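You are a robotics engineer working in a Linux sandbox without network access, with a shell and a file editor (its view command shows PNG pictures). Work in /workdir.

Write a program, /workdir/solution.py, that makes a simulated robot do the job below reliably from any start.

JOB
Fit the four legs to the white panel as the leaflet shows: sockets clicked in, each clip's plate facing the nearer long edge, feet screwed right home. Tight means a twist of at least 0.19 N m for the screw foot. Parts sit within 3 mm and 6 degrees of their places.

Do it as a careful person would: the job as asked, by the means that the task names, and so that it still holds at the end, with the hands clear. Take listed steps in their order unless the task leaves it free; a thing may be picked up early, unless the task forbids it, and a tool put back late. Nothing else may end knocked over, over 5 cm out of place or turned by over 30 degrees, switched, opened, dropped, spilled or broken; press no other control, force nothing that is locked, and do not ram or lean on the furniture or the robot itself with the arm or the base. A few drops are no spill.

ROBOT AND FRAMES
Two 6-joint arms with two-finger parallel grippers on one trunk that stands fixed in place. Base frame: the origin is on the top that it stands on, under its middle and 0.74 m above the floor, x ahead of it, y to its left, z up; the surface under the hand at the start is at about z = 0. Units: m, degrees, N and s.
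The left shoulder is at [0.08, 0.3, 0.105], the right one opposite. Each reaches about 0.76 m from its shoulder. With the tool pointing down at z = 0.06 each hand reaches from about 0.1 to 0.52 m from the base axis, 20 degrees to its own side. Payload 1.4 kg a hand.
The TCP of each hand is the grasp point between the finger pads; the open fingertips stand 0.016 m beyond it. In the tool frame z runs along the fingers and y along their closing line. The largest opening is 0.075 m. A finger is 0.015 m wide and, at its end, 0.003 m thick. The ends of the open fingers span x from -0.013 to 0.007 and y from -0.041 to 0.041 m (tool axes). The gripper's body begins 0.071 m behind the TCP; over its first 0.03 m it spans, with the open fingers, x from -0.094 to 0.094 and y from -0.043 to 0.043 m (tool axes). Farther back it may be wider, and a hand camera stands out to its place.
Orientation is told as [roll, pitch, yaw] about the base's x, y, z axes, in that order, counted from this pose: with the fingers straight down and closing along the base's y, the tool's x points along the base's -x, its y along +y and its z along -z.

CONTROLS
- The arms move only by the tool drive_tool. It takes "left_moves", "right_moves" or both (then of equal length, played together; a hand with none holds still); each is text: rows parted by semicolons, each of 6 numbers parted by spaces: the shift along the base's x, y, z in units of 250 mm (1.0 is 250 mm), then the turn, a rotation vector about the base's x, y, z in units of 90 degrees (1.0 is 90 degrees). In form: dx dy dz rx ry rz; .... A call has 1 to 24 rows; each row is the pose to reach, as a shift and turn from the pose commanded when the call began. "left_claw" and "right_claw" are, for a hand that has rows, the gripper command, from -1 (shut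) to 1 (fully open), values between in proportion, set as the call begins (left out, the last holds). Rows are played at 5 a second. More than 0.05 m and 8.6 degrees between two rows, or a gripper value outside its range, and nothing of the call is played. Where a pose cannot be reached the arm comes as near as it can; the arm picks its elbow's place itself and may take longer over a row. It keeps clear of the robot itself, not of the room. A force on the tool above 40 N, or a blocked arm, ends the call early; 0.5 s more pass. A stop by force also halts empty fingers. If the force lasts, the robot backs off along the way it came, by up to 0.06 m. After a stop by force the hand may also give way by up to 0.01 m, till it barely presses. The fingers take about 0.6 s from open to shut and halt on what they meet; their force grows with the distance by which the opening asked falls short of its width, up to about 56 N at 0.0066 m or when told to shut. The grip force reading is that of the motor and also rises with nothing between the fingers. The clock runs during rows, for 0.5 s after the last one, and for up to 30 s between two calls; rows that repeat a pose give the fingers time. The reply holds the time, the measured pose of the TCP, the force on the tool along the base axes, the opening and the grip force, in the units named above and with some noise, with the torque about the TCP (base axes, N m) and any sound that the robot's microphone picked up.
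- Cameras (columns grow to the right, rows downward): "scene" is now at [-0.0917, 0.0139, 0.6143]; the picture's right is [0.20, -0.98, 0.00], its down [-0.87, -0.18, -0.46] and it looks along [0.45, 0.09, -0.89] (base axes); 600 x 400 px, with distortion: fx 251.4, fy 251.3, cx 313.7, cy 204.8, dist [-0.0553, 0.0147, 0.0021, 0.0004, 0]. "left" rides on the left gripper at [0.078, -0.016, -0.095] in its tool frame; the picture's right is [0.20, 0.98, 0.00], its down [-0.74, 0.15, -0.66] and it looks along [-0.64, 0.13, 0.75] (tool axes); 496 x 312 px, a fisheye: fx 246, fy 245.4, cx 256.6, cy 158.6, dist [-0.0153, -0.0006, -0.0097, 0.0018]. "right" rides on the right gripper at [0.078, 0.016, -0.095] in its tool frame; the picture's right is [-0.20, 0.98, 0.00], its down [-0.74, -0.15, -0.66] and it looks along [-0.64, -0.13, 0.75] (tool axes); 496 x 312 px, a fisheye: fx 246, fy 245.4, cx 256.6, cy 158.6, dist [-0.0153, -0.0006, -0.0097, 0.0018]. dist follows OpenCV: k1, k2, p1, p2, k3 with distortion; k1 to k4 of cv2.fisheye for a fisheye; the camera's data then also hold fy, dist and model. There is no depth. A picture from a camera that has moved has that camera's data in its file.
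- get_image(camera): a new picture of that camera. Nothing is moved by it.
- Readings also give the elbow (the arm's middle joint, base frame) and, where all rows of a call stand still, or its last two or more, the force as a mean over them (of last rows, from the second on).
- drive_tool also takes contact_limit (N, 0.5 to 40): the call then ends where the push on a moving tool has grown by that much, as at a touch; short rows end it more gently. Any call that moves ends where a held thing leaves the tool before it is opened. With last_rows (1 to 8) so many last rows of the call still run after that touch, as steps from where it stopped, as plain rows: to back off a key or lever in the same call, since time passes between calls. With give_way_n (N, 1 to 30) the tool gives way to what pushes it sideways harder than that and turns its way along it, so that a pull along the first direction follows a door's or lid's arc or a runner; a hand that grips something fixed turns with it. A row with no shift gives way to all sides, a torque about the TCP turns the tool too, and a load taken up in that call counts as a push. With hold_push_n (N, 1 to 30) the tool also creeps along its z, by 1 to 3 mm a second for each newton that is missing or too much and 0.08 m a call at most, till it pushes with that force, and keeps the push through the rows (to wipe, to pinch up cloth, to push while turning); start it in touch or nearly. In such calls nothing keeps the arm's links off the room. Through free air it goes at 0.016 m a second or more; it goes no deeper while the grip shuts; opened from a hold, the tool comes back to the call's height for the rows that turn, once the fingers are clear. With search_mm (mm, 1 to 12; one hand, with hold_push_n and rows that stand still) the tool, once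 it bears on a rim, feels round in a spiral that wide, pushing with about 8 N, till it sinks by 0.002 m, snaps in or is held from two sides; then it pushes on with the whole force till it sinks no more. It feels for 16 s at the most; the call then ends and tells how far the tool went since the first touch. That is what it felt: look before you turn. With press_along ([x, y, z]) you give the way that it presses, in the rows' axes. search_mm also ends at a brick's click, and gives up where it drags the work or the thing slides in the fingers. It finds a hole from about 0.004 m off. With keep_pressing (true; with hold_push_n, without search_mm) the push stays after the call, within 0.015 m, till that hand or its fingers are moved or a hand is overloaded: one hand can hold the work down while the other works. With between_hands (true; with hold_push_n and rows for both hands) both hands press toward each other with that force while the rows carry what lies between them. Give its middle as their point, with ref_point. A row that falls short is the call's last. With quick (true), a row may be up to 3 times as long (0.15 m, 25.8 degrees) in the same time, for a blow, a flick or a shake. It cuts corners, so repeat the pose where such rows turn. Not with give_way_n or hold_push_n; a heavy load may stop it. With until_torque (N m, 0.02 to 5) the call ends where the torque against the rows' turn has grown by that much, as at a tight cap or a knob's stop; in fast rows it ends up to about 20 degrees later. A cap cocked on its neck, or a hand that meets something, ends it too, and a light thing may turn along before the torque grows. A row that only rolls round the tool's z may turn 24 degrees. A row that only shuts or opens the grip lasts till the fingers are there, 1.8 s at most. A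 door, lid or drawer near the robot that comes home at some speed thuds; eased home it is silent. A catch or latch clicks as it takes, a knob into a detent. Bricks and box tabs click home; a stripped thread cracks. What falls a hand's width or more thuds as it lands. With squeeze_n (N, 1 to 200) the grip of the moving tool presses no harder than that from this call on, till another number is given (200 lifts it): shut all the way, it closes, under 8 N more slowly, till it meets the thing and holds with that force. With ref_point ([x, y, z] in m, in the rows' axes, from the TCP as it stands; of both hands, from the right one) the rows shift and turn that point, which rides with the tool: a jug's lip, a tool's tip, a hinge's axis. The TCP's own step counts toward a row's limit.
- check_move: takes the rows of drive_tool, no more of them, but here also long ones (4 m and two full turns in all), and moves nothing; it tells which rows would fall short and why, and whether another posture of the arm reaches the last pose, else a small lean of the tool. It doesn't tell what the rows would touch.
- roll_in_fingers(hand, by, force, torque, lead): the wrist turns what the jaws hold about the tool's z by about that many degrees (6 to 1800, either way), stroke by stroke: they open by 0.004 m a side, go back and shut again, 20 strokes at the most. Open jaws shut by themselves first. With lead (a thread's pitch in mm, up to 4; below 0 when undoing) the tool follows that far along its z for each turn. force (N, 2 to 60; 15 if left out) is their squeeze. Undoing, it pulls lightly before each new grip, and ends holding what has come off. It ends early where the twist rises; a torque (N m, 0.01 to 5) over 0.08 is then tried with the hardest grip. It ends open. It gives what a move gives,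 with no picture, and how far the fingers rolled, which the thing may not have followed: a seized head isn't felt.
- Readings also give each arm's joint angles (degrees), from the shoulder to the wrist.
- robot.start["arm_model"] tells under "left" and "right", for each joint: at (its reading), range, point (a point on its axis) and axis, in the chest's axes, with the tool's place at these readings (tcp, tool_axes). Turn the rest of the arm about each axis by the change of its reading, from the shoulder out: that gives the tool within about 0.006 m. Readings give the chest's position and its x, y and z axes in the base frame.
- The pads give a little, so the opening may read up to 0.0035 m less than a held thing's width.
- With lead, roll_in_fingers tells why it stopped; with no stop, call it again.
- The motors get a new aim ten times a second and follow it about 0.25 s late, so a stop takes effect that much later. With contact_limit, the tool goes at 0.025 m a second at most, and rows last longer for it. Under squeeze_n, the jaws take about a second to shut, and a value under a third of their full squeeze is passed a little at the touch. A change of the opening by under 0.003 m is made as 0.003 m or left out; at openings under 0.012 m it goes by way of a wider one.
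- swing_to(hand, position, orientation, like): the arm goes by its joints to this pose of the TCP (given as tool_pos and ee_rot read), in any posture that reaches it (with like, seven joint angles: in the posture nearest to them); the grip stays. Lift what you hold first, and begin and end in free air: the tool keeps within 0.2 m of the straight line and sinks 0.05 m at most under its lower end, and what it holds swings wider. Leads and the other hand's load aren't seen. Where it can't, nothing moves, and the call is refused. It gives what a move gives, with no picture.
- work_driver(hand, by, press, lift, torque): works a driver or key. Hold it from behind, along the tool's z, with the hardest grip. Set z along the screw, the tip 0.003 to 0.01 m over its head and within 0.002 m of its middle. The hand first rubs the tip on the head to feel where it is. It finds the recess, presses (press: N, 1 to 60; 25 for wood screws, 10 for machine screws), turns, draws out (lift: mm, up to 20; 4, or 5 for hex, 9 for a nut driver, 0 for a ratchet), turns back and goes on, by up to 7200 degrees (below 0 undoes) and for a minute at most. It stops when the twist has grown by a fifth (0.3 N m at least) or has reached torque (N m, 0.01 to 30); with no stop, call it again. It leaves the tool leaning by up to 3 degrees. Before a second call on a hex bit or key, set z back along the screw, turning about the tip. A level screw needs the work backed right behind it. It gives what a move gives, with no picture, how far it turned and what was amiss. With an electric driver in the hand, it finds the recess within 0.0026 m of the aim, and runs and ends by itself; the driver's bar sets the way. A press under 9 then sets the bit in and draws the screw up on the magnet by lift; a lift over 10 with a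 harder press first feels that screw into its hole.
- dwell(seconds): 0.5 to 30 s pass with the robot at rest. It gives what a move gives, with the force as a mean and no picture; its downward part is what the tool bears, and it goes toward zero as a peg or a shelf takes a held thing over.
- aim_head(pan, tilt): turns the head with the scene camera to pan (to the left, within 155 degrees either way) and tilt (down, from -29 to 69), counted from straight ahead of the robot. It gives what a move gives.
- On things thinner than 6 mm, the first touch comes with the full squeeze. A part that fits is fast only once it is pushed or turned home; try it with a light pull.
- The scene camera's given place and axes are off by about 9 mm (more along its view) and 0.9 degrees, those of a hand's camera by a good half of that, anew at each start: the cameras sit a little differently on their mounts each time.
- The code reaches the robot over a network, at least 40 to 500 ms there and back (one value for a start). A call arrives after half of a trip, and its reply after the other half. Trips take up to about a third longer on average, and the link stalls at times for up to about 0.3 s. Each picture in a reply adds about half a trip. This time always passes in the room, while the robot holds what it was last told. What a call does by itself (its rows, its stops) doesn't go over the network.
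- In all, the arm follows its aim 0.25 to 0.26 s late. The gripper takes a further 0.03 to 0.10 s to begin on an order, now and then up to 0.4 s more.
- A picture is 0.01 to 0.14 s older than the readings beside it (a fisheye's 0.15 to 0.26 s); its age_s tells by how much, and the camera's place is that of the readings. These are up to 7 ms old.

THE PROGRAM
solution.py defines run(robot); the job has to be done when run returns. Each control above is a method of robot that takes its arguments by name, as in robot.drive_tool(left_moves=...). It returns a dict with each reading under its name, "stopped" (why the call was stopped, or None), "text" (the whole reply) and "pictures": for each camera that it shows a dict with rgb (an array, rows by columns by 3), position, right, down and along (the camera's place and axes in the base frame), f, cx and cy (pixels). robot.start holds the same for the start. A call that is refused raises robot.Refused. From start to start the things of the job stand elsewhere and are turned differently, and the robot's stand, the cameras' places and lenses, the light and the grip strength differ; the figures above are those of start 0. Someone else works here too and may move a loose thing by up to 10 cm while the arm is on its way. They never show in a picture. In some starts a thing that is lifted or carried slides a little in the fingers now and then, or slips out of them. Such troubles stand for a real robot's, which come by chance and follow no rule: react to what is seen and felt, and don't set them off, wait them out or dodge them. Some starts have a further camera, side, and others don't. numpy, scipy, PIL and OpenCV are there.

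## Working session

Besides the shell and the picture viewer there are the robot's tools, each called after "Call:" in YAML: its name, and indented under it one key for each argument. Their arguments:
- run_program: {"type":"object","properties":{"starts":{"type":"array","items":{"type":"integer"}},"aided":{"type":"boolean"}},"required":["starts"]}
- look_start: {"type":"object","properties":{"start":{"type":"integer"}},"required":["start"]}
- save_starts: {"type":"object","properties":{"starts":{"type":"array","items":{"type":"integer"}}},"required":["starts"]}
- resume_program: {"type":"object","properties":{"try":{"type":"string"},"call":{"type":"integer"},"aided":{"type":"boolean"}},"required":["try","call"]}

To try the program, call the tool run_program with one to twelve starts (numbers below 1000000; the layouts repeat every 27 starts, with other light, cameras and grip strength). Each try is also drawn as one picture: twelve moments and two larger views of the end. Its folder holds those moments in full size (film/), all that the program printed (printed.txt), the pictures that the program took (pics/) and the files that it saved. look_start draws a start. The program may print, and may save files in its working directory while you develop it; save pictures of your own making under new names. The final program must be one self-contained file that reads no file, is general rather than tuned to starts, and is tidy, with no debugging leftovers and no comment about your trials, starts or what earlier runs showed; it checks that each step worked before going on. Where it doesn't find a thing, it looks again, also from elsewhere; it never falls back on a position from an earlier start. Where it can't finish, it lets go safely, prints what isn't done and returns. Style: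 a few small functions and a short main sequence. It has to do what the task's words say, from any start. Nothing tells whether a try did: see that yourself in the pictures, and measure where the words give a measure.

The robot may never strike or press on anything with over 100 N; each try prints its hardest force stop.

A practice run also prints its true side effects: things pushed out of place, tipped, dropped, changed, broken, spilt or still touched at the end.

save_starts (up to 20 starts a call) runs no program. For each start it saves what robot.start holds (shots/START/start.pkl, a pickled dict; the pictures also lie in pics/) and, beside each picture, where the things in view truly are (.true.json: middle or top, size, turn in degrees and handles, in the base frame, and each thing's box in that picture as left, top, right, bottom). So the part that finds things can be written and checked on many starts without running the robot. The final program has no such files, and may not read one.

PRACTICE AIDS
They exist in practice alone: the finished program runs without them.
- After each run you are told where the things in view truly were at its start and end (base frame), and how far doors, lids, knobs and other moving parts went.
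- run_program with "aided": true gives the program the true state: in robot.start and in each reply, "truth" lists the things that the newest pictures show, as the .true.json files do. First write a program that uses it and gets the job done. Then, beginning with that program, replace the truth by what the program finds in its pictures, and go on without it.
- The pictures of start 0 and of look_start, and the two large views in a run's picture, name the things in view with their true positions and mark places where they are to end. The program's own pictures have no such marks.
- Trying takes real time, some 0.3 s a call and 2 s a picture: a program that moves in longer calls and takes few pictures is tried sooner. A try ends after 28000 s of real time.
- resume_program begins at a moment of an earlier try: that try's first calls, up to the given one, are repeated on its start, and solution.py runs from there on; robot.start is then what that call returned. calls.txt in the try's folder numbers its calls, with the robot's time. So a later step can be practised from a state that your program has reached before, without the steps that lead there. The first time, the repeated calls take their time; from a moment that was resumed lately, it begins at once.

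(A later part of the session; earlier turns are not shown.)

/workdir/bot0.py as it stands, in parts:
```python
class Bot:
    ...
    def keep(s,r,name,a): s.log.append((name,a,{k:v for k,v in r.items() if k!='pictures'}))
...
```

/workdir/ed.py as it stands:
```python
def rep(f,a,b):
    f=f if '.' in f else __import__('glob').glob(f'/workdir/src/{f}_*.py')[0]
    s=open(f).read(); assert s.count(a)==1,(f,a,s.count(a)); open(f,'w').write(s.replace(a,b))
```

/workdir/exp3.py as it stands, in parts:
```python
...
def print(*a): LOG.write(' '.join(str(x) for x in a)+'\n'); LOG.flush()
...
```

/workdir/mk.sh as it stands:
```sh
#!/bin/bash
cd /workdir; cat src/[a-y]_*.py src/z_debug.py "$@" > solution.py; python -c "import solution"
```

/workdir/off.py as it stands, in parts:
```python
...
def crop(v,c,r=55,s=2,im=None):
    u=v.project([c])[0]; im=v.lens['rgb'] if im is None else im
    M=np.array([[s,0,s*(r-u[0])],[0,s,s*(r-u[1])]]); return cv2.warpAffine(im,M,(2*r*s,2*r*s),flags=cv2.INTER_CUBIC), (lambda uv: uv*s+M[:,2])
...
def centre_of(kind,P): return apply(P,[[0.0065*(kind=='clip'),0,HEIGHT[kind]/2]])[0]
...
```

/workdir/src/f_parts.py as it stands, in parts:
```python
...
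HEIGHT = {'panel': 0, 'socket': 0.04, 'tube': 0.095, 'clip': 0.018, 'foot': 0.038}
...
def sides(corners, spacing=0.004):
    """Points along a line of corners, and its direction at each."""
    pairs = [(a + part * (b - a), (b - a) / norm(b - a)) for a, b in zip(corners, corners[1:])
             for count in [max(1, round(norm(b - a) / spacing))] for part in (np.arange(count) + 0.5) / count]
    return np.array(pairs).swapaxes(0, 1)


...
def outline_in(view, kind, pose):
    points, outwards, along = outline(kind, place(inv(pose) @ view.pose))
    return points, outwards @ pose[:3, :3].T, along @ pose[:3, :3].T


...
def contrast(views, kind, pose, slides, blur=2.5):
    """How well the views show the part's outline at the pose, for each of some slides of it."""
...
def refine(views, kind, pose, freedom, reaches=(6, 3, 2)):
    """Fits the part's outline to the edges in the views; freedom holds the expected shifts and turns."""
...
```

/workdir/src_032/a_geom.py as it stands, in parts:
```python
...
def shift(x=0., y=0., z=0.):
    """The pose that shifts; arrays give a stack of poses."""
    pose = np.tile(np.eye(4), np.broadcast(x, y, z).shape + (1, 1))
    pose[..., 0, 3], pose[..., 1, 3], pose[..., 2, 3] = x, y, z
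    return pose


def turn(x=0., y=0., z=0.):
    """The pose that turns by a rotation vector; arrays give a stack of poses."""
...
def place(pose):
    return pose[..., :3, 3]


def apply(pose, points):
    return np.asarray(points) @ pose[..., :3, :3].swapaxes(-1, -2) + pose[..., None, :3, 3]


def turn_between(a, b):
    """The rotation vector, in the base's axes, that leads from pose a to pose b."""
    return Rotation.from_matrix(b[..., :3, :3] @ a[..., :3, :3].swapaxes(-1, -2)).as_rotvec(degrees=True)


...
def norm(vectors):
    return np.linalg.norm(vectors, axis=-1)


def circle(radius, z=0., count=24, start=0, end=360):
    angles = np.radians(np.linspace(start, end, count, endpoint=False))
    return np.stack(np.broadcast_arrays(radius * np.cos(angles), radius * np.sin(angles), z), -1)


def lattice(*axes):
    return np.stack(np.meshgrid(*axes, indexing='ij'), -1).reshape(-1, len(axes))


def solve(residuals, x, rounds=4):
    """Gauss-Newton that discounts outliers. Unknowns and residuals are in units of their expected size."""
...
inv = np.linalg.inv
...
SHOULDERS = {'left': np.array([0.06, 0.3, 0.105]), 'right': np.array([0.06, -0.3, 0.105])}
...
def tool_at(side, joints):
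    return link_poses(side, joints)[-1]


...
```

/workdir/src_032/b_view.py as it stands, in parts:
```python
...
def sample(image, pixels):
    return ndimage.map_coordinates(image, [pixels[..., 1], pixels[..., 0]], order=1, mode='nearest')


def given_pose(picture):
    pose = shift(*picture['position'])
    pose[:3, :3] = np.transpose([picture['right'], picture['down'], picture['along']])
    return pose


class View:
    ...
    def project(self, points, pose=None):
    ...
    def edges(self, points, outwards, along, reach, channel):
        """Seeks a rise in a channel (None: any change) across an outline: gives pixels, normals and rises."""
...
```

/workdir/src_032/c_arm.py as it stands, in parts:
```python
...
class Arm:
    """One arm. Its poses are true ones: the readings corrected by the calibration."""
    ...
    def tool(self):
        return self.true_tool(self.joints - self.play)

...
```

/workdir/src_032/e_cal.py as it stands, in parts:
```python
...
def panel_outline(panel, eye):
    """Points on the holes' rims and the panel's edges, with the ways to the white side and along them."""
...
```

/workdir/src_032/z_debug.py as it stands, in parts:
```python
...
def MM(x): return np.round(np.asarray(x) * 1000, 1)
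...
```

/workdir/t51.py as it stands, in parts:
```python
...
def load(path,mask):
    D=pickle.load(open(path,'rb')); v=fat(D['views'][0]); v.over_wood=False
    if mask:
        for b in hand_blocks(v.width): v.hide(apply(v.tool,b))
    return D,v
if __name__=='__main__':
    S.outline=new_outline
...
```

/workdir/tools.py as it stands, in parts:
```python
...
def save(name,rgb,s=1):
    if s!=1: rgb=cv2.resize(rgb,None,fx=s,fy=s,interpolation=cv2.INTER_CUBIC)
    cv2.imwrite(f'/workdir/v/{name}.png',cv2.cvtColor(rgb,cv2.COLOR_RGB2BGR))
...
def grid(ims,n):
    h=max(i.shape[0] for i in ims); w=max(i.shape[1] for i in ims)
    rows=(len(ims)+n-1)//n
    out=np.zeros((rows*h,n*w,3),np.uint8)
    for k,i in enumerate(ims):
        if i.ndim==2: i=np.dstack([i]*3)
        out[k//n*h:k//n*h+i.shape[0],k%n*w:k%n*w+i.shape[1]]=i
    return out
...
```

View /workdir/v/a.png

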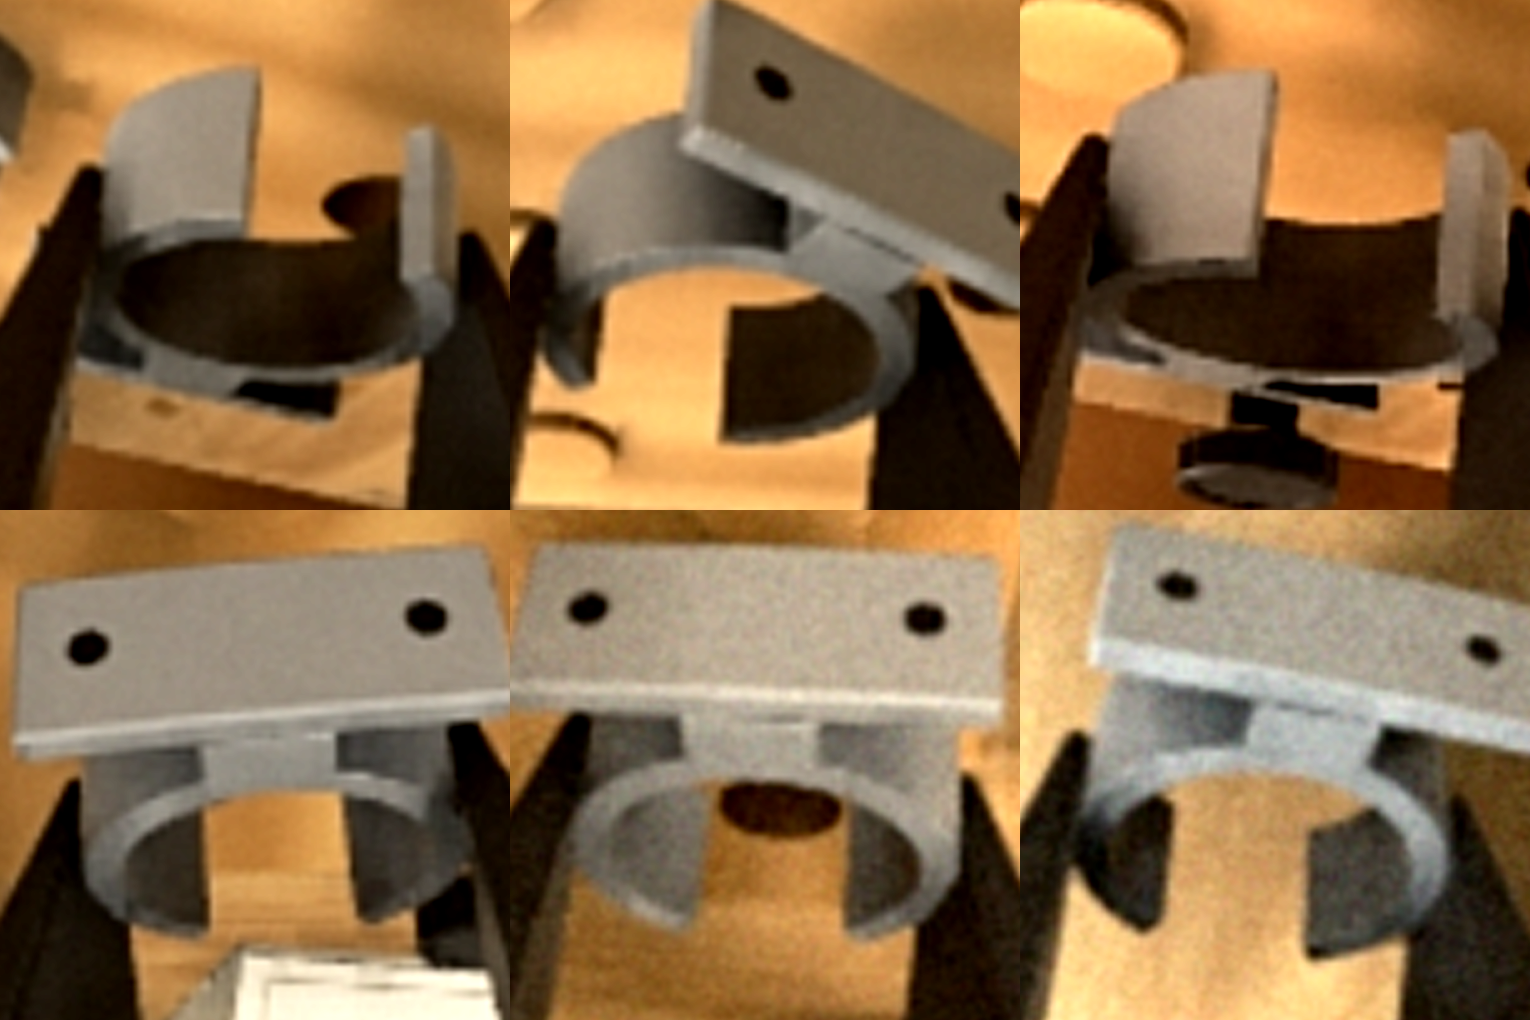

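```bash
cd /workdir && cat > t52.py <<'E'
from off import *
import glob, t51
from scipy.optimize import least_squares
S.DEBUG=lambda *a,**k:None
# shape: inner, outer, a_in, a_out, neck, back, front, half, top, bottom, ptop, pbot
def model(p):
    inner,outer,ai,ao,neck,back,front,half,top,bot,ptop,pbot=p
    def arc(r,a,b,n): t=np.radians(np.linspace(a,b,n)); return np.c_[r*np.cos(t),r*np.sin(t),0*t]
    segs=[(arc(inner,0,ai,12),0),(np.vstack([arc(inner,ai,ai,1),arc(outer,ao,ao,1)]),0),(arc(outer,ao,20,12),0),(np.array([[outer,neck,0],[back,neck,0]]),0),
          (np.linspace([back,neck,0],[back,half,0],5),1),(np.array([[back,half,0],[front,half,0]]),1),(np.linspace([front,half,0],[front,0,0],7),1)]
    P=[];A=[]
    for c,pl in segs:
        m=(c[1:]+c[:-1])/2; a=np.diff(c,axis=0); a/=norm(a)[:,None]
        for z in ((ptop,pbot) if pl else (top,bot)): P.append(m+[0,0,z]); A.append(a)
    for c in (arc(inner,ai,ai,1)[0],arc(outer,ao,ao,1)[0],[back,half,0],[front,half,0]):
        P.append(np.array(c)+np.linspace(0.002,0.016,7)[:,None]*[0,0,1]); A.append(np.tile([0,0,1.],(7,1)))
    P=np.vstack(P);A=np.vstack(A)
    return np.vstack([P,P*[1,-1,1]]),np.vstack([A,A*[1,-1,1]])
def inside(q,p,m=0.0003):
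    inner,outer,ai,ao,neck,back,front,half=p[:8]; x,y=q[...,0],abs(q[...,1]); r=np.hypot(x,y)
    return (r>inner+m)&(r<outer-m)&(np.degrees(np.arctan2(y,x))<(ai+ao)/2-1)|(x>inner+m)&(x<front-m)&(y<neck-m)|(x>back+m)&(x<front-m)&(y<half-m)
def visible(P,eye,p):
    rays=P[:,None]+np.linspace(0.03,1,30)[:,None]*((eye-P)*((0.0178-P[:,2]).clip(0)/(eye[2]-P[:,2]))[:,None])[:,None]
    return ~inside(rays,p).any(1)
p0=np.array([0.0165,0.0205,148,148,0.006,0.0263,0.030,0.022,0.018,0,0.018,0]); ps=np.array([.0005,.0005,3,3,.001,.001,.0005,.0002,.0004,.0004,.0004,.0004])
if __name__=='__main__':
    data=[]
    for d in sorted(glob.glob('runs/038_start*')):
        fs=sorted(glob.glob(d+'/shot_*_[lp][oi][ac][dk].pkl'),key=lambda p:int(p.split('shot_')[1].split('_')[0]))
        for a,b in zip(fs,fs[1:]):
            if 'pick' in a and 'load' in b:
                D,v=t51.load(b,False)
                if D['kind']=='clip': data.append([v,D['pose'],np.zeros(6),b])
    print(len(data))
    sc=np.array([.0012]*3+[1.5]*3)
    def pose(d,x): return shift(*x[:3]*sc[:3])@d[1]@shift(z=0.009)@turn(*x[3:]*sc[3:])@shift(z=-0.009)
    p=p0.copy()
    for reach in (3,3,2,2,1.5,1.5,1.5):
        P,A=model(p); H=np.eye(12); g=(p-p0)/ps; keep=[]; tot=[]
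        for d in data:
            v=d[0]; T=pose(d,d[2]); eye=place(inv(T)@v.pose); vis=visible(P,eye,p)&(abs(apply(inv(v.tool)@T,P)[:,1])<0.0195)
            W=apply(T,P); al=A@T[:3,:3].T
            f,n,rise=v.edges(W,np.cross(al,W-place(v.pose)),al,reach,None); ok=vis&(rise>5)
            def res(x,q): return ((v.project(apply(pose(d,x),model(q)[0][ok]))-f[ok])*n[ok]).sum(1)/0.5
            r=res(d[2],p); Jx=np.array([(res(d[2]+e*1e-3,p)-r)/1e-3 for e in np.eye(6)]); Jp=np.array([(res(d[2],p+e*ps*1e-3)-r)/1e-3 for e in np.eye(12)])
            w=0.3/(1+r**2/2); Hxx=Jx*w@Jx.T+np.eye(6); Hxp=Jx*w@Jp.T; gx=Jx@(w*r)+d[2]
            H+=Jp*w@Jp.T-Hxp.T@np.linalg.solve(Hxx,Hxp); g=g+Jp@(w*r)-Hxp.T@np.linalg.solve(Hxx,gx); keep.append((Hxx,Hxp,gx)); tot.append((1/(1+r**2)).sum()/vis.sum())
        dp=-np.linalg.solve(H,g); p=p+dp*ps
        for d,(Hxx,Hxp,gx) in zip(data,keep): d[2]=d[2]-np.linalg.solve(Hxx,gx+Hxp@dp)
        print(reach,np.mean(tot).round(3),(p*[1000,1000,1,1,*[1000]*8]).round(2))
    for d,t in zip(data,tot):
        T=pose(d,d[2]); print(d[3][14:],round(t,2),MM(place(inv(d[0].tool)@T)-place(inv(d[0].tool)@d[1])),(d[2][3:]*sc[3:]).round(1),'eye',MM(place(inv(T)@d[0].pose)).round())
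E
python t52.py
```

```text
43
3 0.233 [ 16.61  20.57 148.59 149.43   6.05  26.25  29.77  21.95  17.99   0.43  17.77   0.39]
3 0.421 [ 16.65  20.57 149.02 150.1    6.03  26.23  29.71  21.93  18.     0.51  17.75   0.45]
2 0.55 [ 16.65  20.56 149.27 150.28   6.    26.21  29.73  21.92  17.99   0.51  17.78   0.52]
2 0.597 [ 16.64  20.54 149.37 150.34   6.    26.19  29.74  21.91  17.98   0.49  17.78   0.55]
1.5 0.624 [ 16.63  20.52 149.42 150.31   6.01  26.16  29.78  21.91  17.97   0.47  17.79   0.62]
1.5 0.635 [ 16.62  20.51 149.42 150.29   6.01  26.13  29.81  21.91  17.96   0.45  17.78   0.67]
1.5 0.643 [ 16.62  20.5  149.41 150.29   6.01  26.09  29.85  21.91  17.96   0.44  17.76   0.72]
112/shot_603_load.pkl 0.73 [-1.  -0.2 -0.1] [-0.2 -0.6  1. ] eye [-105.  -20.   94.]
112/shot_665_load.pkl 0.6 [-1.3 -0.1  0.5] [-0.2  0.4 -2.6] eye [-112.  -47.   75.]
112/shot_1063_load.pkl 0.61 [-0.4 -0.5  0.1] [-0.3  0.2 -2. ] eye [-110.  -45.   74.]
112/shot_1144_load.pkl 0.64 [-0.1  1.   0.1] [ 0.4 -1.2 -0.1] eye [139.   8.  60.]
112/shot_1210_load.pkl 0.76 [-1.1 -0.3  0.2] [ 0.4 -0.6  0.6] eye [-99.   0. 116.]
112/shot_1255_load.pkl 0.73 [-0.9  0.1  0.1] [-0.4 -0.1 -0.5] eye [98. 58. 86.]
142/shot_603_load.pkl 0.7 [-1.8  0.7  0.2] [ 0.2 -1.1  0.5] eye [-97. -10.  98.]
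142/shot_699_load.pkl 0.53 [-0.5 -0.2 -0.5] [-0.2  0.2  0.2] eye [-117.  -31.   55.]
206/shot_673_load.pkl 0.6 [ 0.7 -1.9 -0.6] [-0.  -0.3 -2.1] eye [124. -14.  78.]
206/shot_738_load.pkl 0.75 [-0.   1.1 -1.1] [ 0.3  0.1 -1.1] eye [115.  -1.  94.]
206/shot_795_load.pkl 0.75 [-0.1 -1.9 -0.2] [ 0.2  0.4 -1.2] eye [101. -16. 107.]
206/shot_836_load.pkl 0.62 [ 0.3  0.6 -0.1] [-0.3 -0.2  0.4] eye [-110.  -38.   89.]
206/shot_1243_load.pkl 0.65 [-1.2  0.7  0.2] [-0.2 -0.3 -0.1] eye [-106.  -19.   97.]
206/shot_1378_load.pkl 0.77 [-0.1 -1.6 -0.3] [ 0.1  0.3 -1.3] eye [100. -16. 108.]
206/shot_1417_load.pkl 0.57 [ 1.3  0.8 -1.9] [-0.4  0.3  3.3] eye [-126.  -33.   54.]
267/shot_834_load.pkl 0.59 [ 0.2 -1.2 -0.6] [-0.2 -1.2 -1.7] eye [112.   8.  82.]
267/shot_909_load.pkl 0.66 [ 0.7  0.7 -0.6] [ 0.2 -0.7 -0.2] eye [ 97. -16.  72.]
267/shot_970_load.pkl 0.64 [-0.5 -1.7 -0.3] [ 0.1 -0.2  1.2] eye [-110.   59.   65.]
267/shot_1369_load.pkl 0.6 [-1.  -1.5  0.7] [ 0.2 -0.5  0.7] eye [-110.  -22.   85.]
267/shot_1509_load.pkl 0.65 [-0.2  0.5  0. ] [ 0.1 -0.2  0.2] eye [ 96. -16. 101.]
267/shot_1555_load.pkl 0.63 [ 0.6  0.5 -0.3] [-0.2  0.  -0.2] eye [-94. -35.  73.]
27/shot_638_load.pkl 0.64 [0.6 0.9 0.2] [-0.1 -0.5  1.2] eye [97. 14. 77.]
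27/shot_695_load.pkl 0.62 [-0.3  1.4  0.2] [-0.1 -0.6  0.1] eye [117.   0.  75.]
27/shot_754_load.pkl 0.75 [0.4 1.7 0.7] [ 0.2 -0.1  1.6] eye [100. -22.  98.]
27/shot_797_load.pkl 0.66 [-1.1  0.5 -0.4] [-0.1 -0.1 -0.1] eye [-94. -34.  80.]
27/shot_882_load.pkl 0.81 [0.7 1.7 0.3] [-0.   0.9  2.1] eye [ 82. -22. 115.]
27/shot_920_load.pkl 0.55 [-0.8  0.5  0.1] [-0.6 -0.4 -0.5] eye [-103.  -37.   61.]
27/shot_1309_load.pkl 0.5 [-0.6  0.3 -1.1] [-0.3  0.4 -0.1] eye [-108.  -37.   48.]
27/shot_1686_load.pkl 0.61 [-1.1  0.3  0.3] [-0.  -0.  -1.3] eye [-108.  -39.   50.]
55/shot_576_load.pkl 0.7 [-0.1 -0.1 -0.1] [-0.  -0.6 -0.3] eye [-105.  -14.   93.]
55/shot_678_load.pkl 0.63 [ 1.1  0.4 -0.4] [-0.3 -0.4  2.3] eye [112. -11.  81.]
55/shot_733_load.pkl 0.61 [ 1.   1.8 -0.4] [ 0.2 -1.2  2.1] eye [102. -16.  85.]
55/shot_774_load.pkl 0.61 [-0.8 -0.5  0. ] [-0.1 -0.3  0.3] eye [-104.  -13.   94.]
55/shot_840_load.pkl 0.71 [ 0.9  0.3 -1.1] [ 0.2 -0.5  0.5] eye [106.  -6.  93.]
55/shot_877_load.pkl 0.62 [0.3 0.1 0.5] [ 0.2 -0.3  1. ] eye [102.  49.  83.]
55/shot_1286_load.pkl 0.63 [-0.6  0.3  0.3] [-0.2  0.3 -0.6] eye [102.  52.  82.]
55/shot_1673_load.pkl 0.69 [-0.1 -0.1  0.5] [-0.   0.1 -0.6] eye [99. 51. 85.]
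83/shot_638_load.pkl 0.62 [ 0.1 -1.  -0.2] [ 0.1 -0.2 -0.9] eye [125. -15.  87.]
83/shot_725_load.pkl 0.67 [ 0.  -2.5  0.3] [ 1.3  0.4 -1.2] eye [ 48. -31. 144.]
83/shot_1026_load.pkl 0.66 [-0.1 -2.  -0.4] [ 0.6 -0.8 -0.9] eye [ 91. -14. 123.]
83/shot_1065_load.pkl 0.58 [-0.4 -0.  -0.2] [ 0.1 -0.2  1.8] eye [-108.  -16.   95.]
83/shot_1336_load.pkl 0.34 [-0.4 -1.6 -0.6] [ 1.2 -1.5  2. ] eye [-77.  22. 133.]
83/shot_1382_load.pkl 0.67 [-0.1  0.2 -0.5] [-0.3  0.3 -0.6] eye [107.  19.  95.]
```

```bash
cd /workdir && cat ed.py && python - <<'E'
from ed import rep
rep('f', """CLIP = [0.0165, 0.0205, 0.006, 0.0263, 0.030, 0.0218]
RING = [0.0153]
MOUTH = {'socket': 0.017, 'tube': 0.0122}
""", """MOUTH = {'socket': 0.017, 'tube': 0.0122}
CLIP = np.vstack([circle(0.0166, 0, 15, 0, 161), circle(0.0205, 0, 14, 150, 12),  # half of its cross section
                  [[0.0205, 0.006, 0], [0.026, 0.006, 0], [0.026, 0.022, 0], [0.03, 0.022, 0], [0.03, 0, 0]]])
""")
rep('f', '''def outline(kind, eye):
    """Points where a part shows an edge, the ways to its brighter side, and the ways along it."""
    top = HEIGHT[kind]
    if kind == 'panel':
        return panel_outline(np.eye(4), shift(*eye))
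    if kind == 'clip':
        inner, outer, neck, back, front, half = CLIP
        corners = np.vstack([circle(inner, top, 14, 0, 158), circle(outer, top, 14, 147, 12),
                             [[x, y, top] for x, y in [(outer, neck), (back, neck), (back, half), (front, half), (front, 0)]]])
        points, along = sides(corners)
        half = np.array([points, np.cross(along, [0, 0, 1]), along])
        return np.concatenate([half, half * [1, -1, 1]], 1)
''', '''def clip_outline(eye, top_only):
    """The edges of a clip that show from a point in its frame."""
    section, top = np.vstack([CLIP, CLIP[::-1] * [1, -1, 1]]), [0, 0, HEIGHT['clip']]
    points, along = sides(section + top)
    if top_only:
        return points, np.cross(along, [0, 0, 1]), along
    uprights = [corner + [[0, 0, 0], top] for side in (-1, 1) for corner in CLIP[[14, 15, -3, -2]] * [1, side, 1]]
    points, along = np.concatenate([sides(line, 0.003) for line in [section + top, section + [0, 0, 0.0005]] + uprights], 1)
    solid = cv2.erode(cv2.fillPoly(np.zeros((400, 400), np.uint8), [np.int32(section[:, :2] / 0.0002 + 200)], 1), None)
    rays = points + np.linspace(0, 1, 25)[:, None, None] * (eye - points) * (top[2] - points[:, 2:]) / (eye[2] - points[:, 2:])
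    hidden = sample(solid, rays / 0.0002 + 200).any(0)
    return np.array([points, np.cross(along, points - eye), along])[:, ~hidden]


def outline(kind, eye, over_wood):
    """Points where a part shows an edge, the ways to its brighter side, and the ways along it."""
    top = HEIGHT[kind]
    if kind == 'panel':
        return panel_outline(np.eye(4), shift(*eye))
    if kind == 'clip':
        return clip_outline(eye, over_wood)
''')
rep('f', "RING[0] * rim", "0.0153 * rim")
rep('f', "outline(kind, place(inv(pose) @ view.pose))", "outline(kind, place(inv(pose) @ view.pose), view.over_wood)")
E
./mk.sh; cat > t53.py <<'E'
from off import *
import glob, t51, time, sys
S.DEBUG=lambda *a,**k:None
pairs=[]
for d in sorted(glob.glob('runs/038_start*')):
    fs=sorted(glob.glob(d+'/shot_*_[lp][oi][ac][dk].pkl'),key=lambda p:int(p.split('shot_')[1].split('_')[0]))
    for a,b,c in zip(fs,fs[1:],fs[2:]):
        if 'pick' in a and 'load' in b and 'load' in c and pickle.load(open(b,'rb'))['kind']=='clip': pairs.append((b,c))
FR=[0.0025]*3+[2,2,2]
def tight(v,P): return refine([v],'clip',P,FR,(2,2,1.5,1.5))
def plain(v,P): return refine([v],'clip',P,FR)
def mid(v,P): return refine([v],'clip',P,FR,(4,3,2,1.5))
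def coarse(v,P,n=3):
    sl=lattice(np.arange(-.008,.0081,.001),[-.001,0,.001],np.arange(-.008,.0081,.001))@v.tool[:3,:3].T
    g=[]
    for a in (-6,-3,0,3,6):
        m=P@shift(z=0.009); Q=turn(*a*v.tool[:3,1])@P; Q[:3,3]+=place(m)-place(Q@shift(z=0.009))
        s=contrast([v],'clip',Q,sl,1)-0.02*(norm(sl)/0.005)**2-0.01*(a/5)**2; g.append((s.max(),shift(*sl[s.argmax()])@Q))
    g.sort(key=lambda t:-t[0])
    return max((tight(v,Q) for _,Q in g[:n]),key=lambda f:f[1])
def multi(v,P): return max((refine([v],'clip',P,FR,r) for r in ((6,4,3,2,1.5),(4,3,2,1.5),(2,2,1.5))),key=lambda f:f[1])
if __name__=='__main__':
  for mask in (1,0):
    refs=[]
    for b,c in pairs:
        D,v=t51.load(b,mask); P,s=tight(v,D['pose']); E,w=t51.load(c,mask); R=w.tool@inv(v.tool)@P; R2,s2=tight(w,R); refs.append((w,R,R2,s,s2,c))
    e=np.array([norm(place(R)-place(R2)) for w,R,R2,*_ in refs])*1000; print('mask',mask,'tight from ref',np.percentile(e,[50,75,90,100]).round(1),'scores',np.percentile([r[4] for r in refs],[0,10,50]).round(2),[(r[5][14:],round(x,1),round(r[4],2)) for r,x in zip(refs,e) if x>1.8])
    for f in plain,mid,multi,coarse:
        rng=np.random.default_rng(0); e=[]; t=time.time()
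        for w,R,R2,*_ in refs:
            for k in range(2):
                P=shift(*w.tool[:3,:3]@(rng.normal(size=3)*[.002,.0005,.002]))@R2@shift(z=0.009)@turn(*rng.normal(size=3)*[1,2,1.5])@shift(z=-0.009)
                Q,s=f(w,P); e.append(norm(place(Q)-place(R2))*1000)
        print(f.__name__,np.percentile(e,[50,75,90,95,100]).round(1),'t',round((time.time()-t)/len(e),2))
E
python t53.py
```

```text
def rep(f,a,b):
    f=f if '.' in f else __import__('glob').glob(f'/workdir/src/{f}_*.py')[0]
    s=open(f).read(); assert s.count(a)==1,(f,a,s.count(a)); open(f,'w').write(s.replace(a,b))
mask 1 tight from ref [1.  1.6 2.5 4.5] scores [0.21 0.38 0.53] [('112/shot_1213_load.pkl', np.float64(2.5), np.float64(0.4)), ('206/shot_798_load.pkl', np.float64(4.1), np.float64(0.29)), ('206/shot_1381_load.pkl', np.float64(3.7), np.float64(0.27)), ('267/shot_1513_load.pkl', np.float64(2.3), np.float64(0.59)), ('27/shot_757_load.pkl', np.float64(2.2), np.float64(0.64)), ('27/shot_886_load.pkl', np.float64(1.8), np.float64(0.28)), ('55/shot_736_load.pkl', np.float64(1.9), np.float64(0.58)), ('83/shot_731_load.pkl', np.float64(2.9), np.float64(0.37)), ('83/shot_1029_load.pkl', np.float64(4.5), np.float64(0.21)), ('83/shot_1339_load.pkl', np.float64(1.8), np.float64(0.54))]
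plain [0.5 1.4 3.2 4.1 8. ] t 0.02
mid [ 0.2  1.3  3.5  4.4 10.4] t 0.03
multi [0.2 0.7 3.  4.  9.9] t 0.09
coarse [12.7 14.3 15.5 15.8 17.3] t 0.27
mask 0 tight from ref [1.  1.6 2.5 4.8] scores [0.2  0.41 0.53] [('112/shot_1149_load.pkl', np.float64(2.1), np.float64(0.56)), ('112/shot_1213_load.pkl', np.float64(2.5), np.float64(0.62)), ('206/shot_798_load.pkl', np.float64(3.2), np.float64(0.33)), ('206/shot_1381_load.pkl', np.float64(2.9), np.float64(0.36)), ('267/shot_1513_load.pkl', np.float64(2.3), np.float64(0.6)), ('27/shot_757_load.pkl', np.float64(2.2), np.float64(0.66)), ('27/shot_886_load.pkl', np.float64(2.4), np.float64(0.25)), ('55/shot_736_load.pkl', np.float64(2.0), np.float64(0.58)), ('83/shot_731_load.pkl', np.float64(2.8), np.float64(0.4)), ('83/shot_1029_load.pkl', np.float64(4.8), np.float64(0.2))]
plain [0.5 1.1 2.3 3.2 7.5] t 0.02
mid [0.2 1.  2.9 3.6 6.5] t 0.03
multi [ 0.2  0.6  1.1  3.8 11.5] t 0.09
coarse [12.3 14.  15.5 16.2 17.5] t 0.28/workdir/solution.py:616: RuntimeWarning: invalid value encountered in divide
  pairs = [(a + part * (b - a), (b - a) / norm(b - a)) for a, b in zip(corners, corners[1:])
```

```bash
cd /workdir && python - <<'E'
from ed import rep
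rep('f', ", [0.03, 0.022, 0], [0.03, 0, 0]]])", ", [0.03, 0.022, 0]]])")
rep('f', "CLIP[[14, 15, -3, -2]]", "CLIP[[14, 15, -2, -1]]")
E
./mk.sh; sed -i 's/for mask in (1,0)/for mask in (0,)/; s/round(x,1),round(r\[4\],2))/float(round(x,1)),float(round(r[4],2)))/' t53.py; python t53.py; cat > t54.py <<'E'
from t53 import *
ims=[]
for b,c in pairs:
    if c[14:-9].replace('/shot_',':') not in sys.argv[1:]: continue
    D,v=t51.load(b,0); P,s=tight(v,D['pose']); E,w=t51.load(c,0); R=w.tool@inv(v.tool)@P; R2,s2=coarse(w,R)
    print(c,s,s2,MM(place(inv(w.tool)@R2)-place(inv(w.tool)@R)),turn_between(inv(w.tool)@R,inv(w.tool)@R2).round(1))
    for u,Q in ((v,P),(w,R2)):
        im,f=crop(u,centre_of('clip',u.tool@inv(v.tool)@P),64,3); im=gam(im,0.7)
        for q in f(u.project(apply(Q,outline_in(u,'clip',Q)[0]))): cv2.circle(im,tuple(np.int32(q.round())),1,(255,0,0),-1)
        ims.append(im)
tools.save('a',tools.grid(ims,4))
E
python t54.py 112:1213 206:798 27:757 27:886 83:731 83:1029
```

```text
mask 0 tight from ref [1.1 1.6 2.5 4.7] scores [0.2  0.4  0.54] [('112/shot_1213_load.pkl', 2.5, 0.62), ('206/shot_798_load.pkl', 3.1, 0.34), ('206/shot_1381_load.pkl', 2.9, 0.36), ('267/shot_1513_load.pkl', 2.3, 0.61), ('27/shot_757_load.pkl', 2.2, 0.65), ('27/shot_886_load.pkl', 2.3, 0.25), ('55/shot_736_load.pkl', 2.0, 0.59), ('83/shot_731_load.pkl', 2.8, 0.39), ('83/shot_1029_load.pkl', 4.7, 0.2)]
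plain [0.6 1.2 2.3 3.3 7.9] t 0.02
mid [0.2 0.9 2.9 3.6 7.2] t 0.03
multi [0.2 0.6 1.6 3.3 8. ] t 0.09
coarse [0.1 0.5 0.8 1.7 8. ] t 0.27
runs/038_start112/shot_1213_load.pkl 0.7293999303296949 0.6094982060450866 [-2.3  1.2  0.3] [ 0.5 -0.   0.2]
runs/038_start206/shot_798_load.pkl 0.6939063696477029 0.6547630310345766 [2.6 0.9 0.2] [ 0.   0.6 -0.1]
runs/038_start27/shot_757_load.pkl 0.7314072083233814 0.6514134367484453 [ 0.2 -2.1  0.2] [ 0.2  0.6 -0.3]
runs/038_start27/shot_886_load.pkl 0.748618958831326 0.6627465302865104 [-2.5 -2.   0.5] [ 0.3 -0.2 -0. ]
runs/038_start83/shot_731_load.pkl 0.6361129536853033 0.6018496417663954 [-1.8  1.7 -0.6] [0.7 0.6 0.8]
runs/038_start83/shot_1029_load.pkl 0.6605691982735356 0.6892917602001707 [0.6 1.8 0.4] [-0.4 -2.2  4.8]
```

View /workdir/v/a.png

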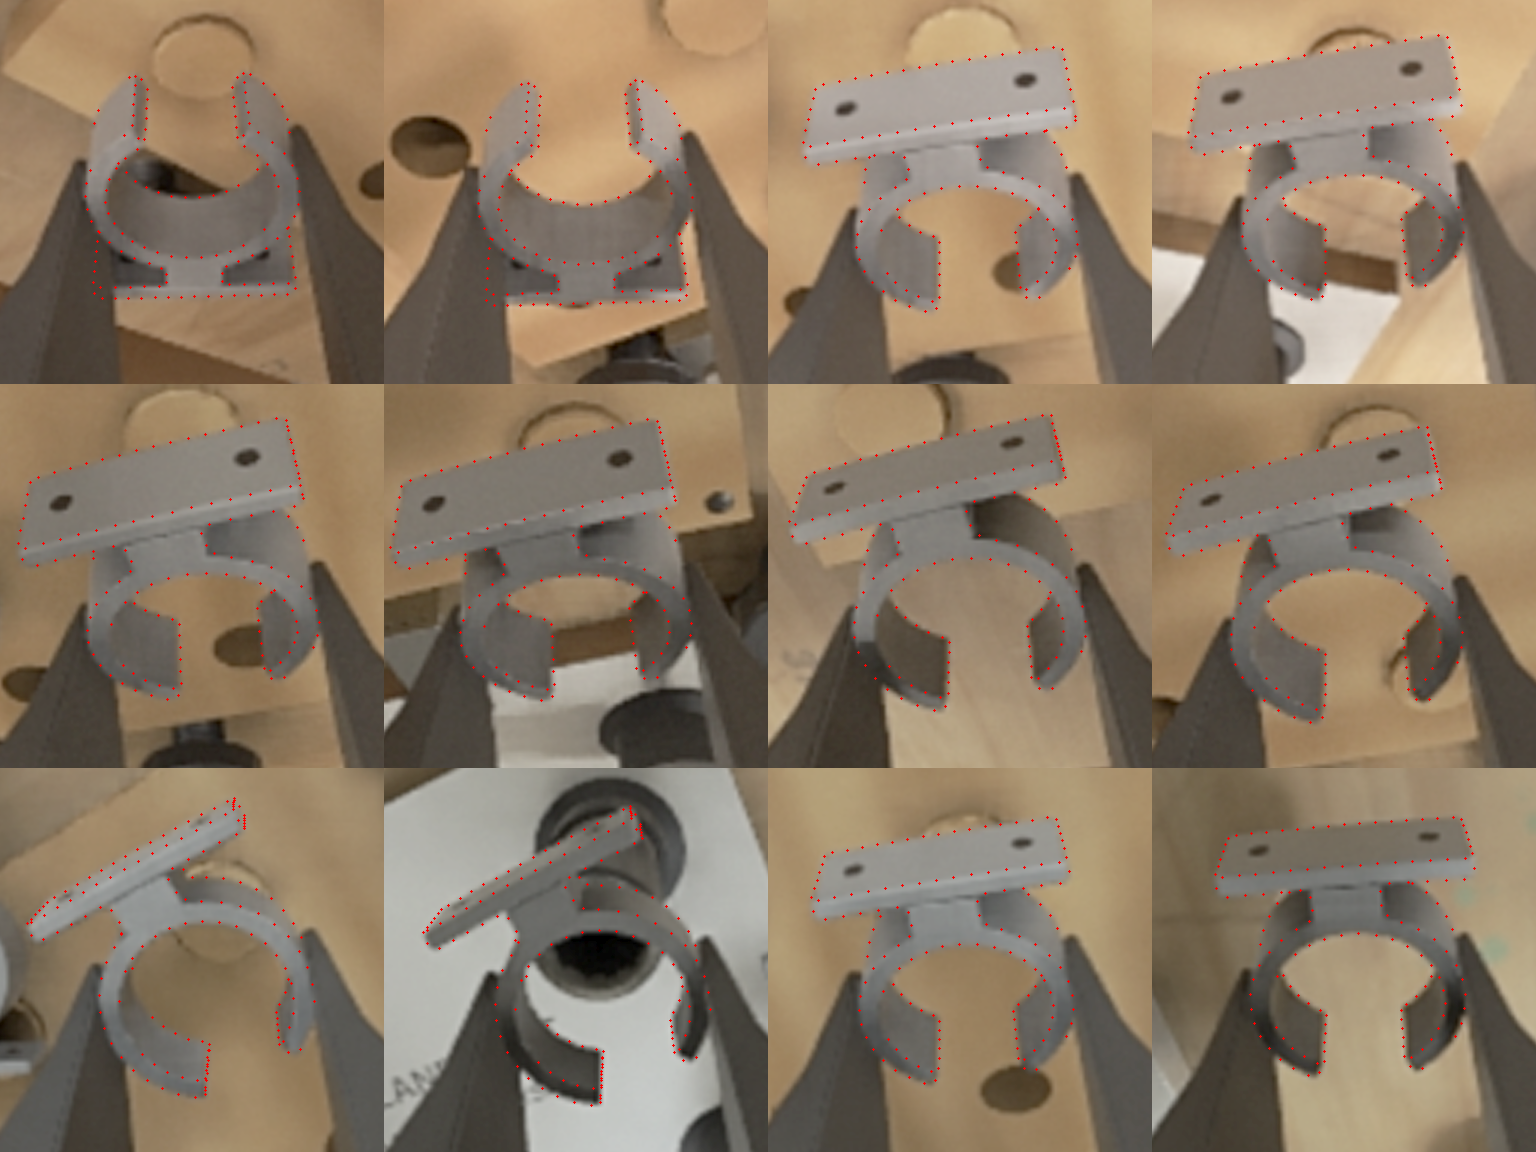

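```bash
cd /workdir && cat > t55.py <<'E'
from t53 import *
ims=[]
for b,c in pairs:
    if c[14:-9].replace('/shot_',':') not in sys.argv[1:]: continue
    D,v=t51.load(b,0); E,w=t51.load(c,0)
    print(c,MM(place(v.on_tool)),MM(place(w.on_tool)),turn_between(v.on_tool,w.on_tool).round(2), v.joints.round(), w.joints.round(), v.lens['cx'],w.lens['cx'],v.lens['f'],w.lens['f'], v.lens.get('age_s'))
    a=np.dstack([v.lens['rgb'][...,0],w.lens['rgb'][...,0],w.lens['rgb'][...,0]]); ims.append(cv2.resize(gam(a,0.6)[90:,130:386],None,fx=2,fy=2))
tools.save('a',tools.grid(ims,3))
E
python t55.py 112:1213 206:798 27:757 27:886 83:731 83:1029
```

```text
runs/038_start112/shot_1213_load.pkl [ 79.5  16.2 -94.7] [ 77.4  17.7 -94.6] [ 0.07 -0.03  0.07] [ 14. -27. 131.  73.   9.  48.] [ 43.   6. 106.  69.  -1. -28.] 256.6 256.6 246.0 246.0 0.168
runs/038_start206/shot_798_load.pkl [ 76.9  15.2 -94.8] [ 79.1  15.9 -94.7] [-0.09  0.12  0.  ] [  0. -12. 122.  61.  -0.   4.] [ 38.  -2. 113.  69. -11. -81.] 256.6 256.6 246.0 246.0 0.226
runs/038_start27/shot_757_load.pkl [ 77.   17.2 -94.2] [ 77.1  15.2 -94.2] [-0.01  0.05 -0.01] [ 16. -18. 126.  57.   5.  14.] [ 44.   1. 109.  59. -11. -45.] 256.6 256.6 246.0 246.0 0.184
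runs/038_start27/shot_886_load.pkl [ 79.1  17.  -94.7] [ 76.8  15.2 -94.6] [0.02 0.   0.02] [-16.   0. 111.  77.   7.  79.] [ 38.  -1. 112.  66.  -4. -52.] 256.6 256.6 246.0 246.0 0.185
runs/038_start83/shot_731_load.pkl [ 78.3  15.3 -94.6] [ 76.9  16.9 -95.2] [-0.09 -0.17 -0.04] [ -7.   6. 110.  76.  -6.  14.] [  52.   26.   69.   74.   12. -113.] 256.6 256.6 246.0 246.0 0.235
runs/038_start83/shot_1029_load.pkl [ 78.6  15.4 -94.7] [ 78.8  17.1 -94.6] [-0.11 -0.05  0.02] [ 18.  -6. 117.  64.  -1.  20.] [ 74.  -0. 116.  58.  -3. -14.] 256.6 256.6 246.0 246.0 0.24
```

View /workdir/v/a.png

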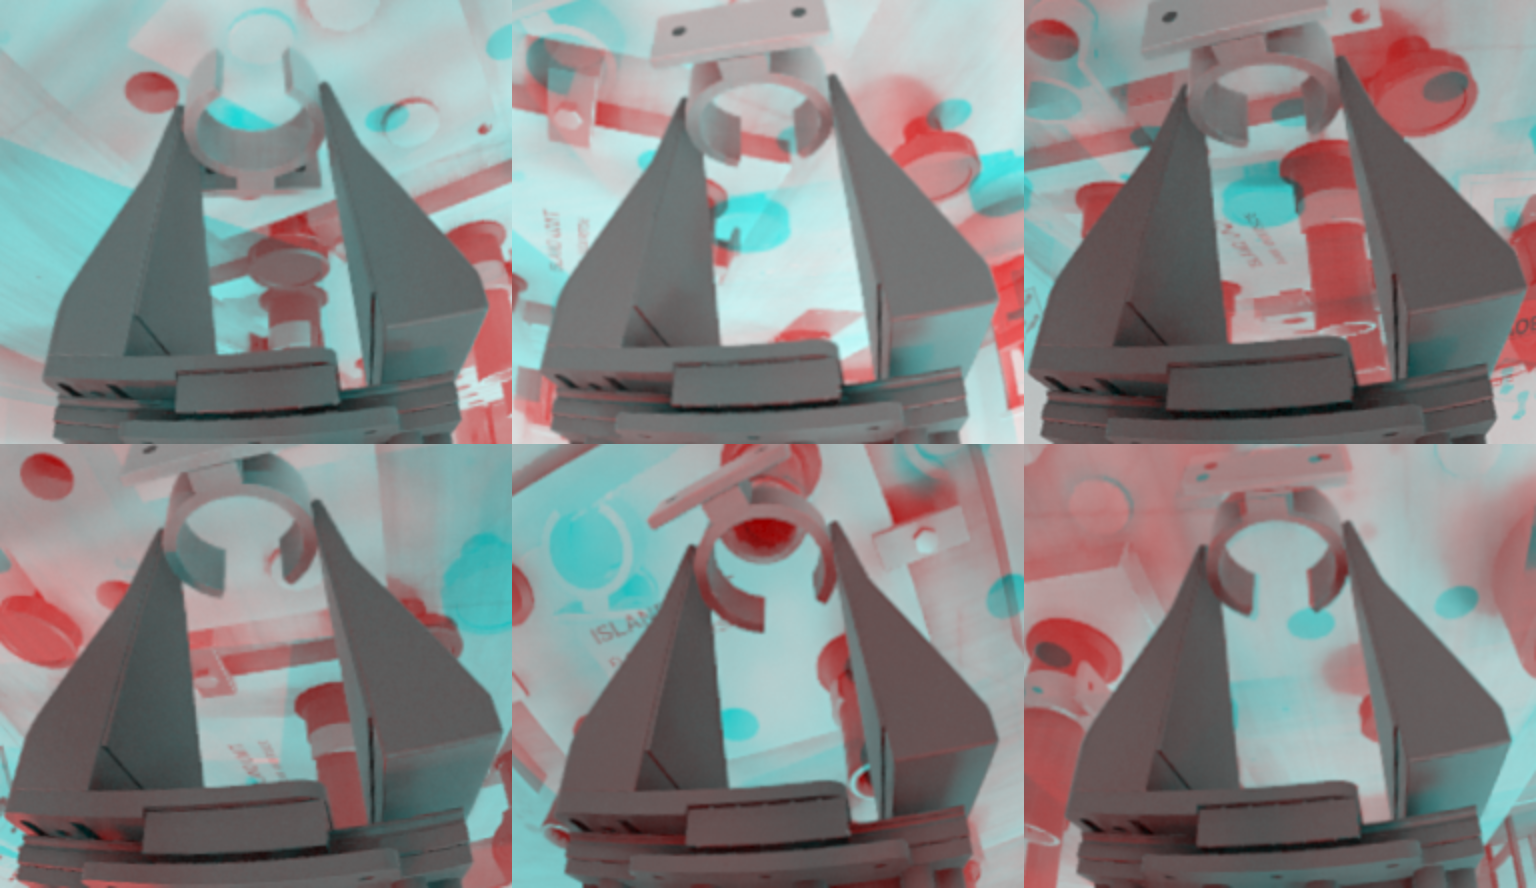

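```bash
cd /workdir && cat > t56.py <<'E'
from off import *
import glob
for s in (27,112,83,206):
  D=pickle.load(open(sorted(glob.glob(f'runs/038_start{s}/survey_*.pkl'))[0],'rb'))
  for side in SHOULDERS:
    V=[d for d in D['views'] if (d['on_tool'][1,3]<0)==(side=='left')]
    A=[];b=[]
    for d in V:
        T=given_pose(d['lens'])@inv(d['on_tool']); R=T[:3,:3]
        A.append(np.c_[R,np.eye(3)]); b.append(R@place(d['on_tool']))
    A=np.vstack(A);b=np.concatenate(b); x=np.linalg.lstsq(A,b,rcond=None)[0]
    print(s,side,len(V),MM(x),'res',MM((A@x-b).std()),'std on_tool',MM(np.std([place(d['on_tool']) for d in V],0)), np.std([turn_between(V[0]['on_tool'],d['on_tool']) for d in V],0).round(2))
# against joint readings
for n in (0,1,2,3):
    st=tools.load(n)
    for side in SHOULDERS:
        q=np.array(st[side+'_joint angles']); a=Arm(type('R',(),dict(start=st)),side); pic=st['pictures'][side]
        print(n,side,q,a.joints.round(2),MM(place(inv(tool_at(side,a.joints))@given_pose(pic))))
E
python t56.py
```

```text
27 left 16 [ 77.8 -16.1 -94.9   0.1   0.4   0.5] res 0.2 std on_tool [0.3 0.4 0.2] [0.04 0.05 0.04]
27 right 12 [ 77.8  16.2 -94.9   0.8   1.2  -0.2] res 0.1 std on_tool [1.1 0.9 0.3] [0.04 0.03 0.03]
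112 left 16 [ 77.9 -16.1 -95.3  -0.4   0.    0.1] res 0.1 std on_tool [0.3 0.3 0.1] [0.05 0.05 0.03]
112 right 11 [ 77.9  16.1 -95.1  -1.3   0.9  -0.6] res 0.2 std on_tool [1.  1.3 0.3] [0.03 0.04 0.03]
83 left 16 [ 77.8 -16.2 -94.9  -0.2  -0.3   0.4] res 0.1 std on_tool [0.3 0.2 0.2] [0.07 0.07 0.04]
83 right 12 [ 77.7  16.1 -94.8  -0.9  -0.9  -0.3] res 0.1 std on_tool [0.9 0.9 0.3] [0.07 0.06 0.03]
206 left 16 [ 77.8 -16.2 -94.9   0.4  -0.1   0.4] res 0.1 std on_tool [0.3 0.4 0.1] [0.1  0.07 0.03]
206 right 11 [ 77.8  16.1 -94.6   0.8  -0.8   0.1] res 0.1 std on_tool [0.9 0.8 0.3] [0.06 0.08 0.03]
0 left [ 0.4 25.3  0.  76.  80.2 90.6  0.6] [-0.38 25.24 76.03 80.13 -0.59 -0.48] [ 77.3 -16.5 -95.4]
0 right [ 0.4 26.1  0.  73.6 81.9 89.5  0.4] [ 0.39 26.14 73.56 81.9  -0.51  0.39] [ 76.6  15.1 -94.8]
1 left [ 0.4 25.3  0.  75.8 79.9 89.7  0.6] [-0.41 25.3  75.79 80.    0.31 -0.51] [ 77.6 -16.8 -95.1]
1 right [ 0.4 26.1  0.  73.5 82.2 89.6  0.5] [ 0.38 26.03 73.56 82.11 -0.41  0.48] [ 78.1  14.8 -94.5]
2 left [ 0.4 25.3  0.  76.9 78.5 89.7  0.5] [-0.45 25.37 76.76 78.57  0.31 -0.45] [ 78.2 -16.5 -95.4]
2 right [ 0.5 26.2  0.  73.7 81.6 89.6  0.6] [ 0.5  26.24 73.62 81.64 -0.32  0.6 ] [ 78.7  15.1 -94.6]
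3 left [ 0.4 25.4  0.  75.4 80.7 89.6  0.5] [-0.44 25.41 75.37 80.71  0.31 -0.54] [ 77.6 -16.  -95.6]
3 right [ 0.4 25.8  0.  73.5 82.1 89.6  0.6] [ 0.38 25.92 73.34 82.14 -0.41  0.58] [ 76.6  15.4 -94.6]
```

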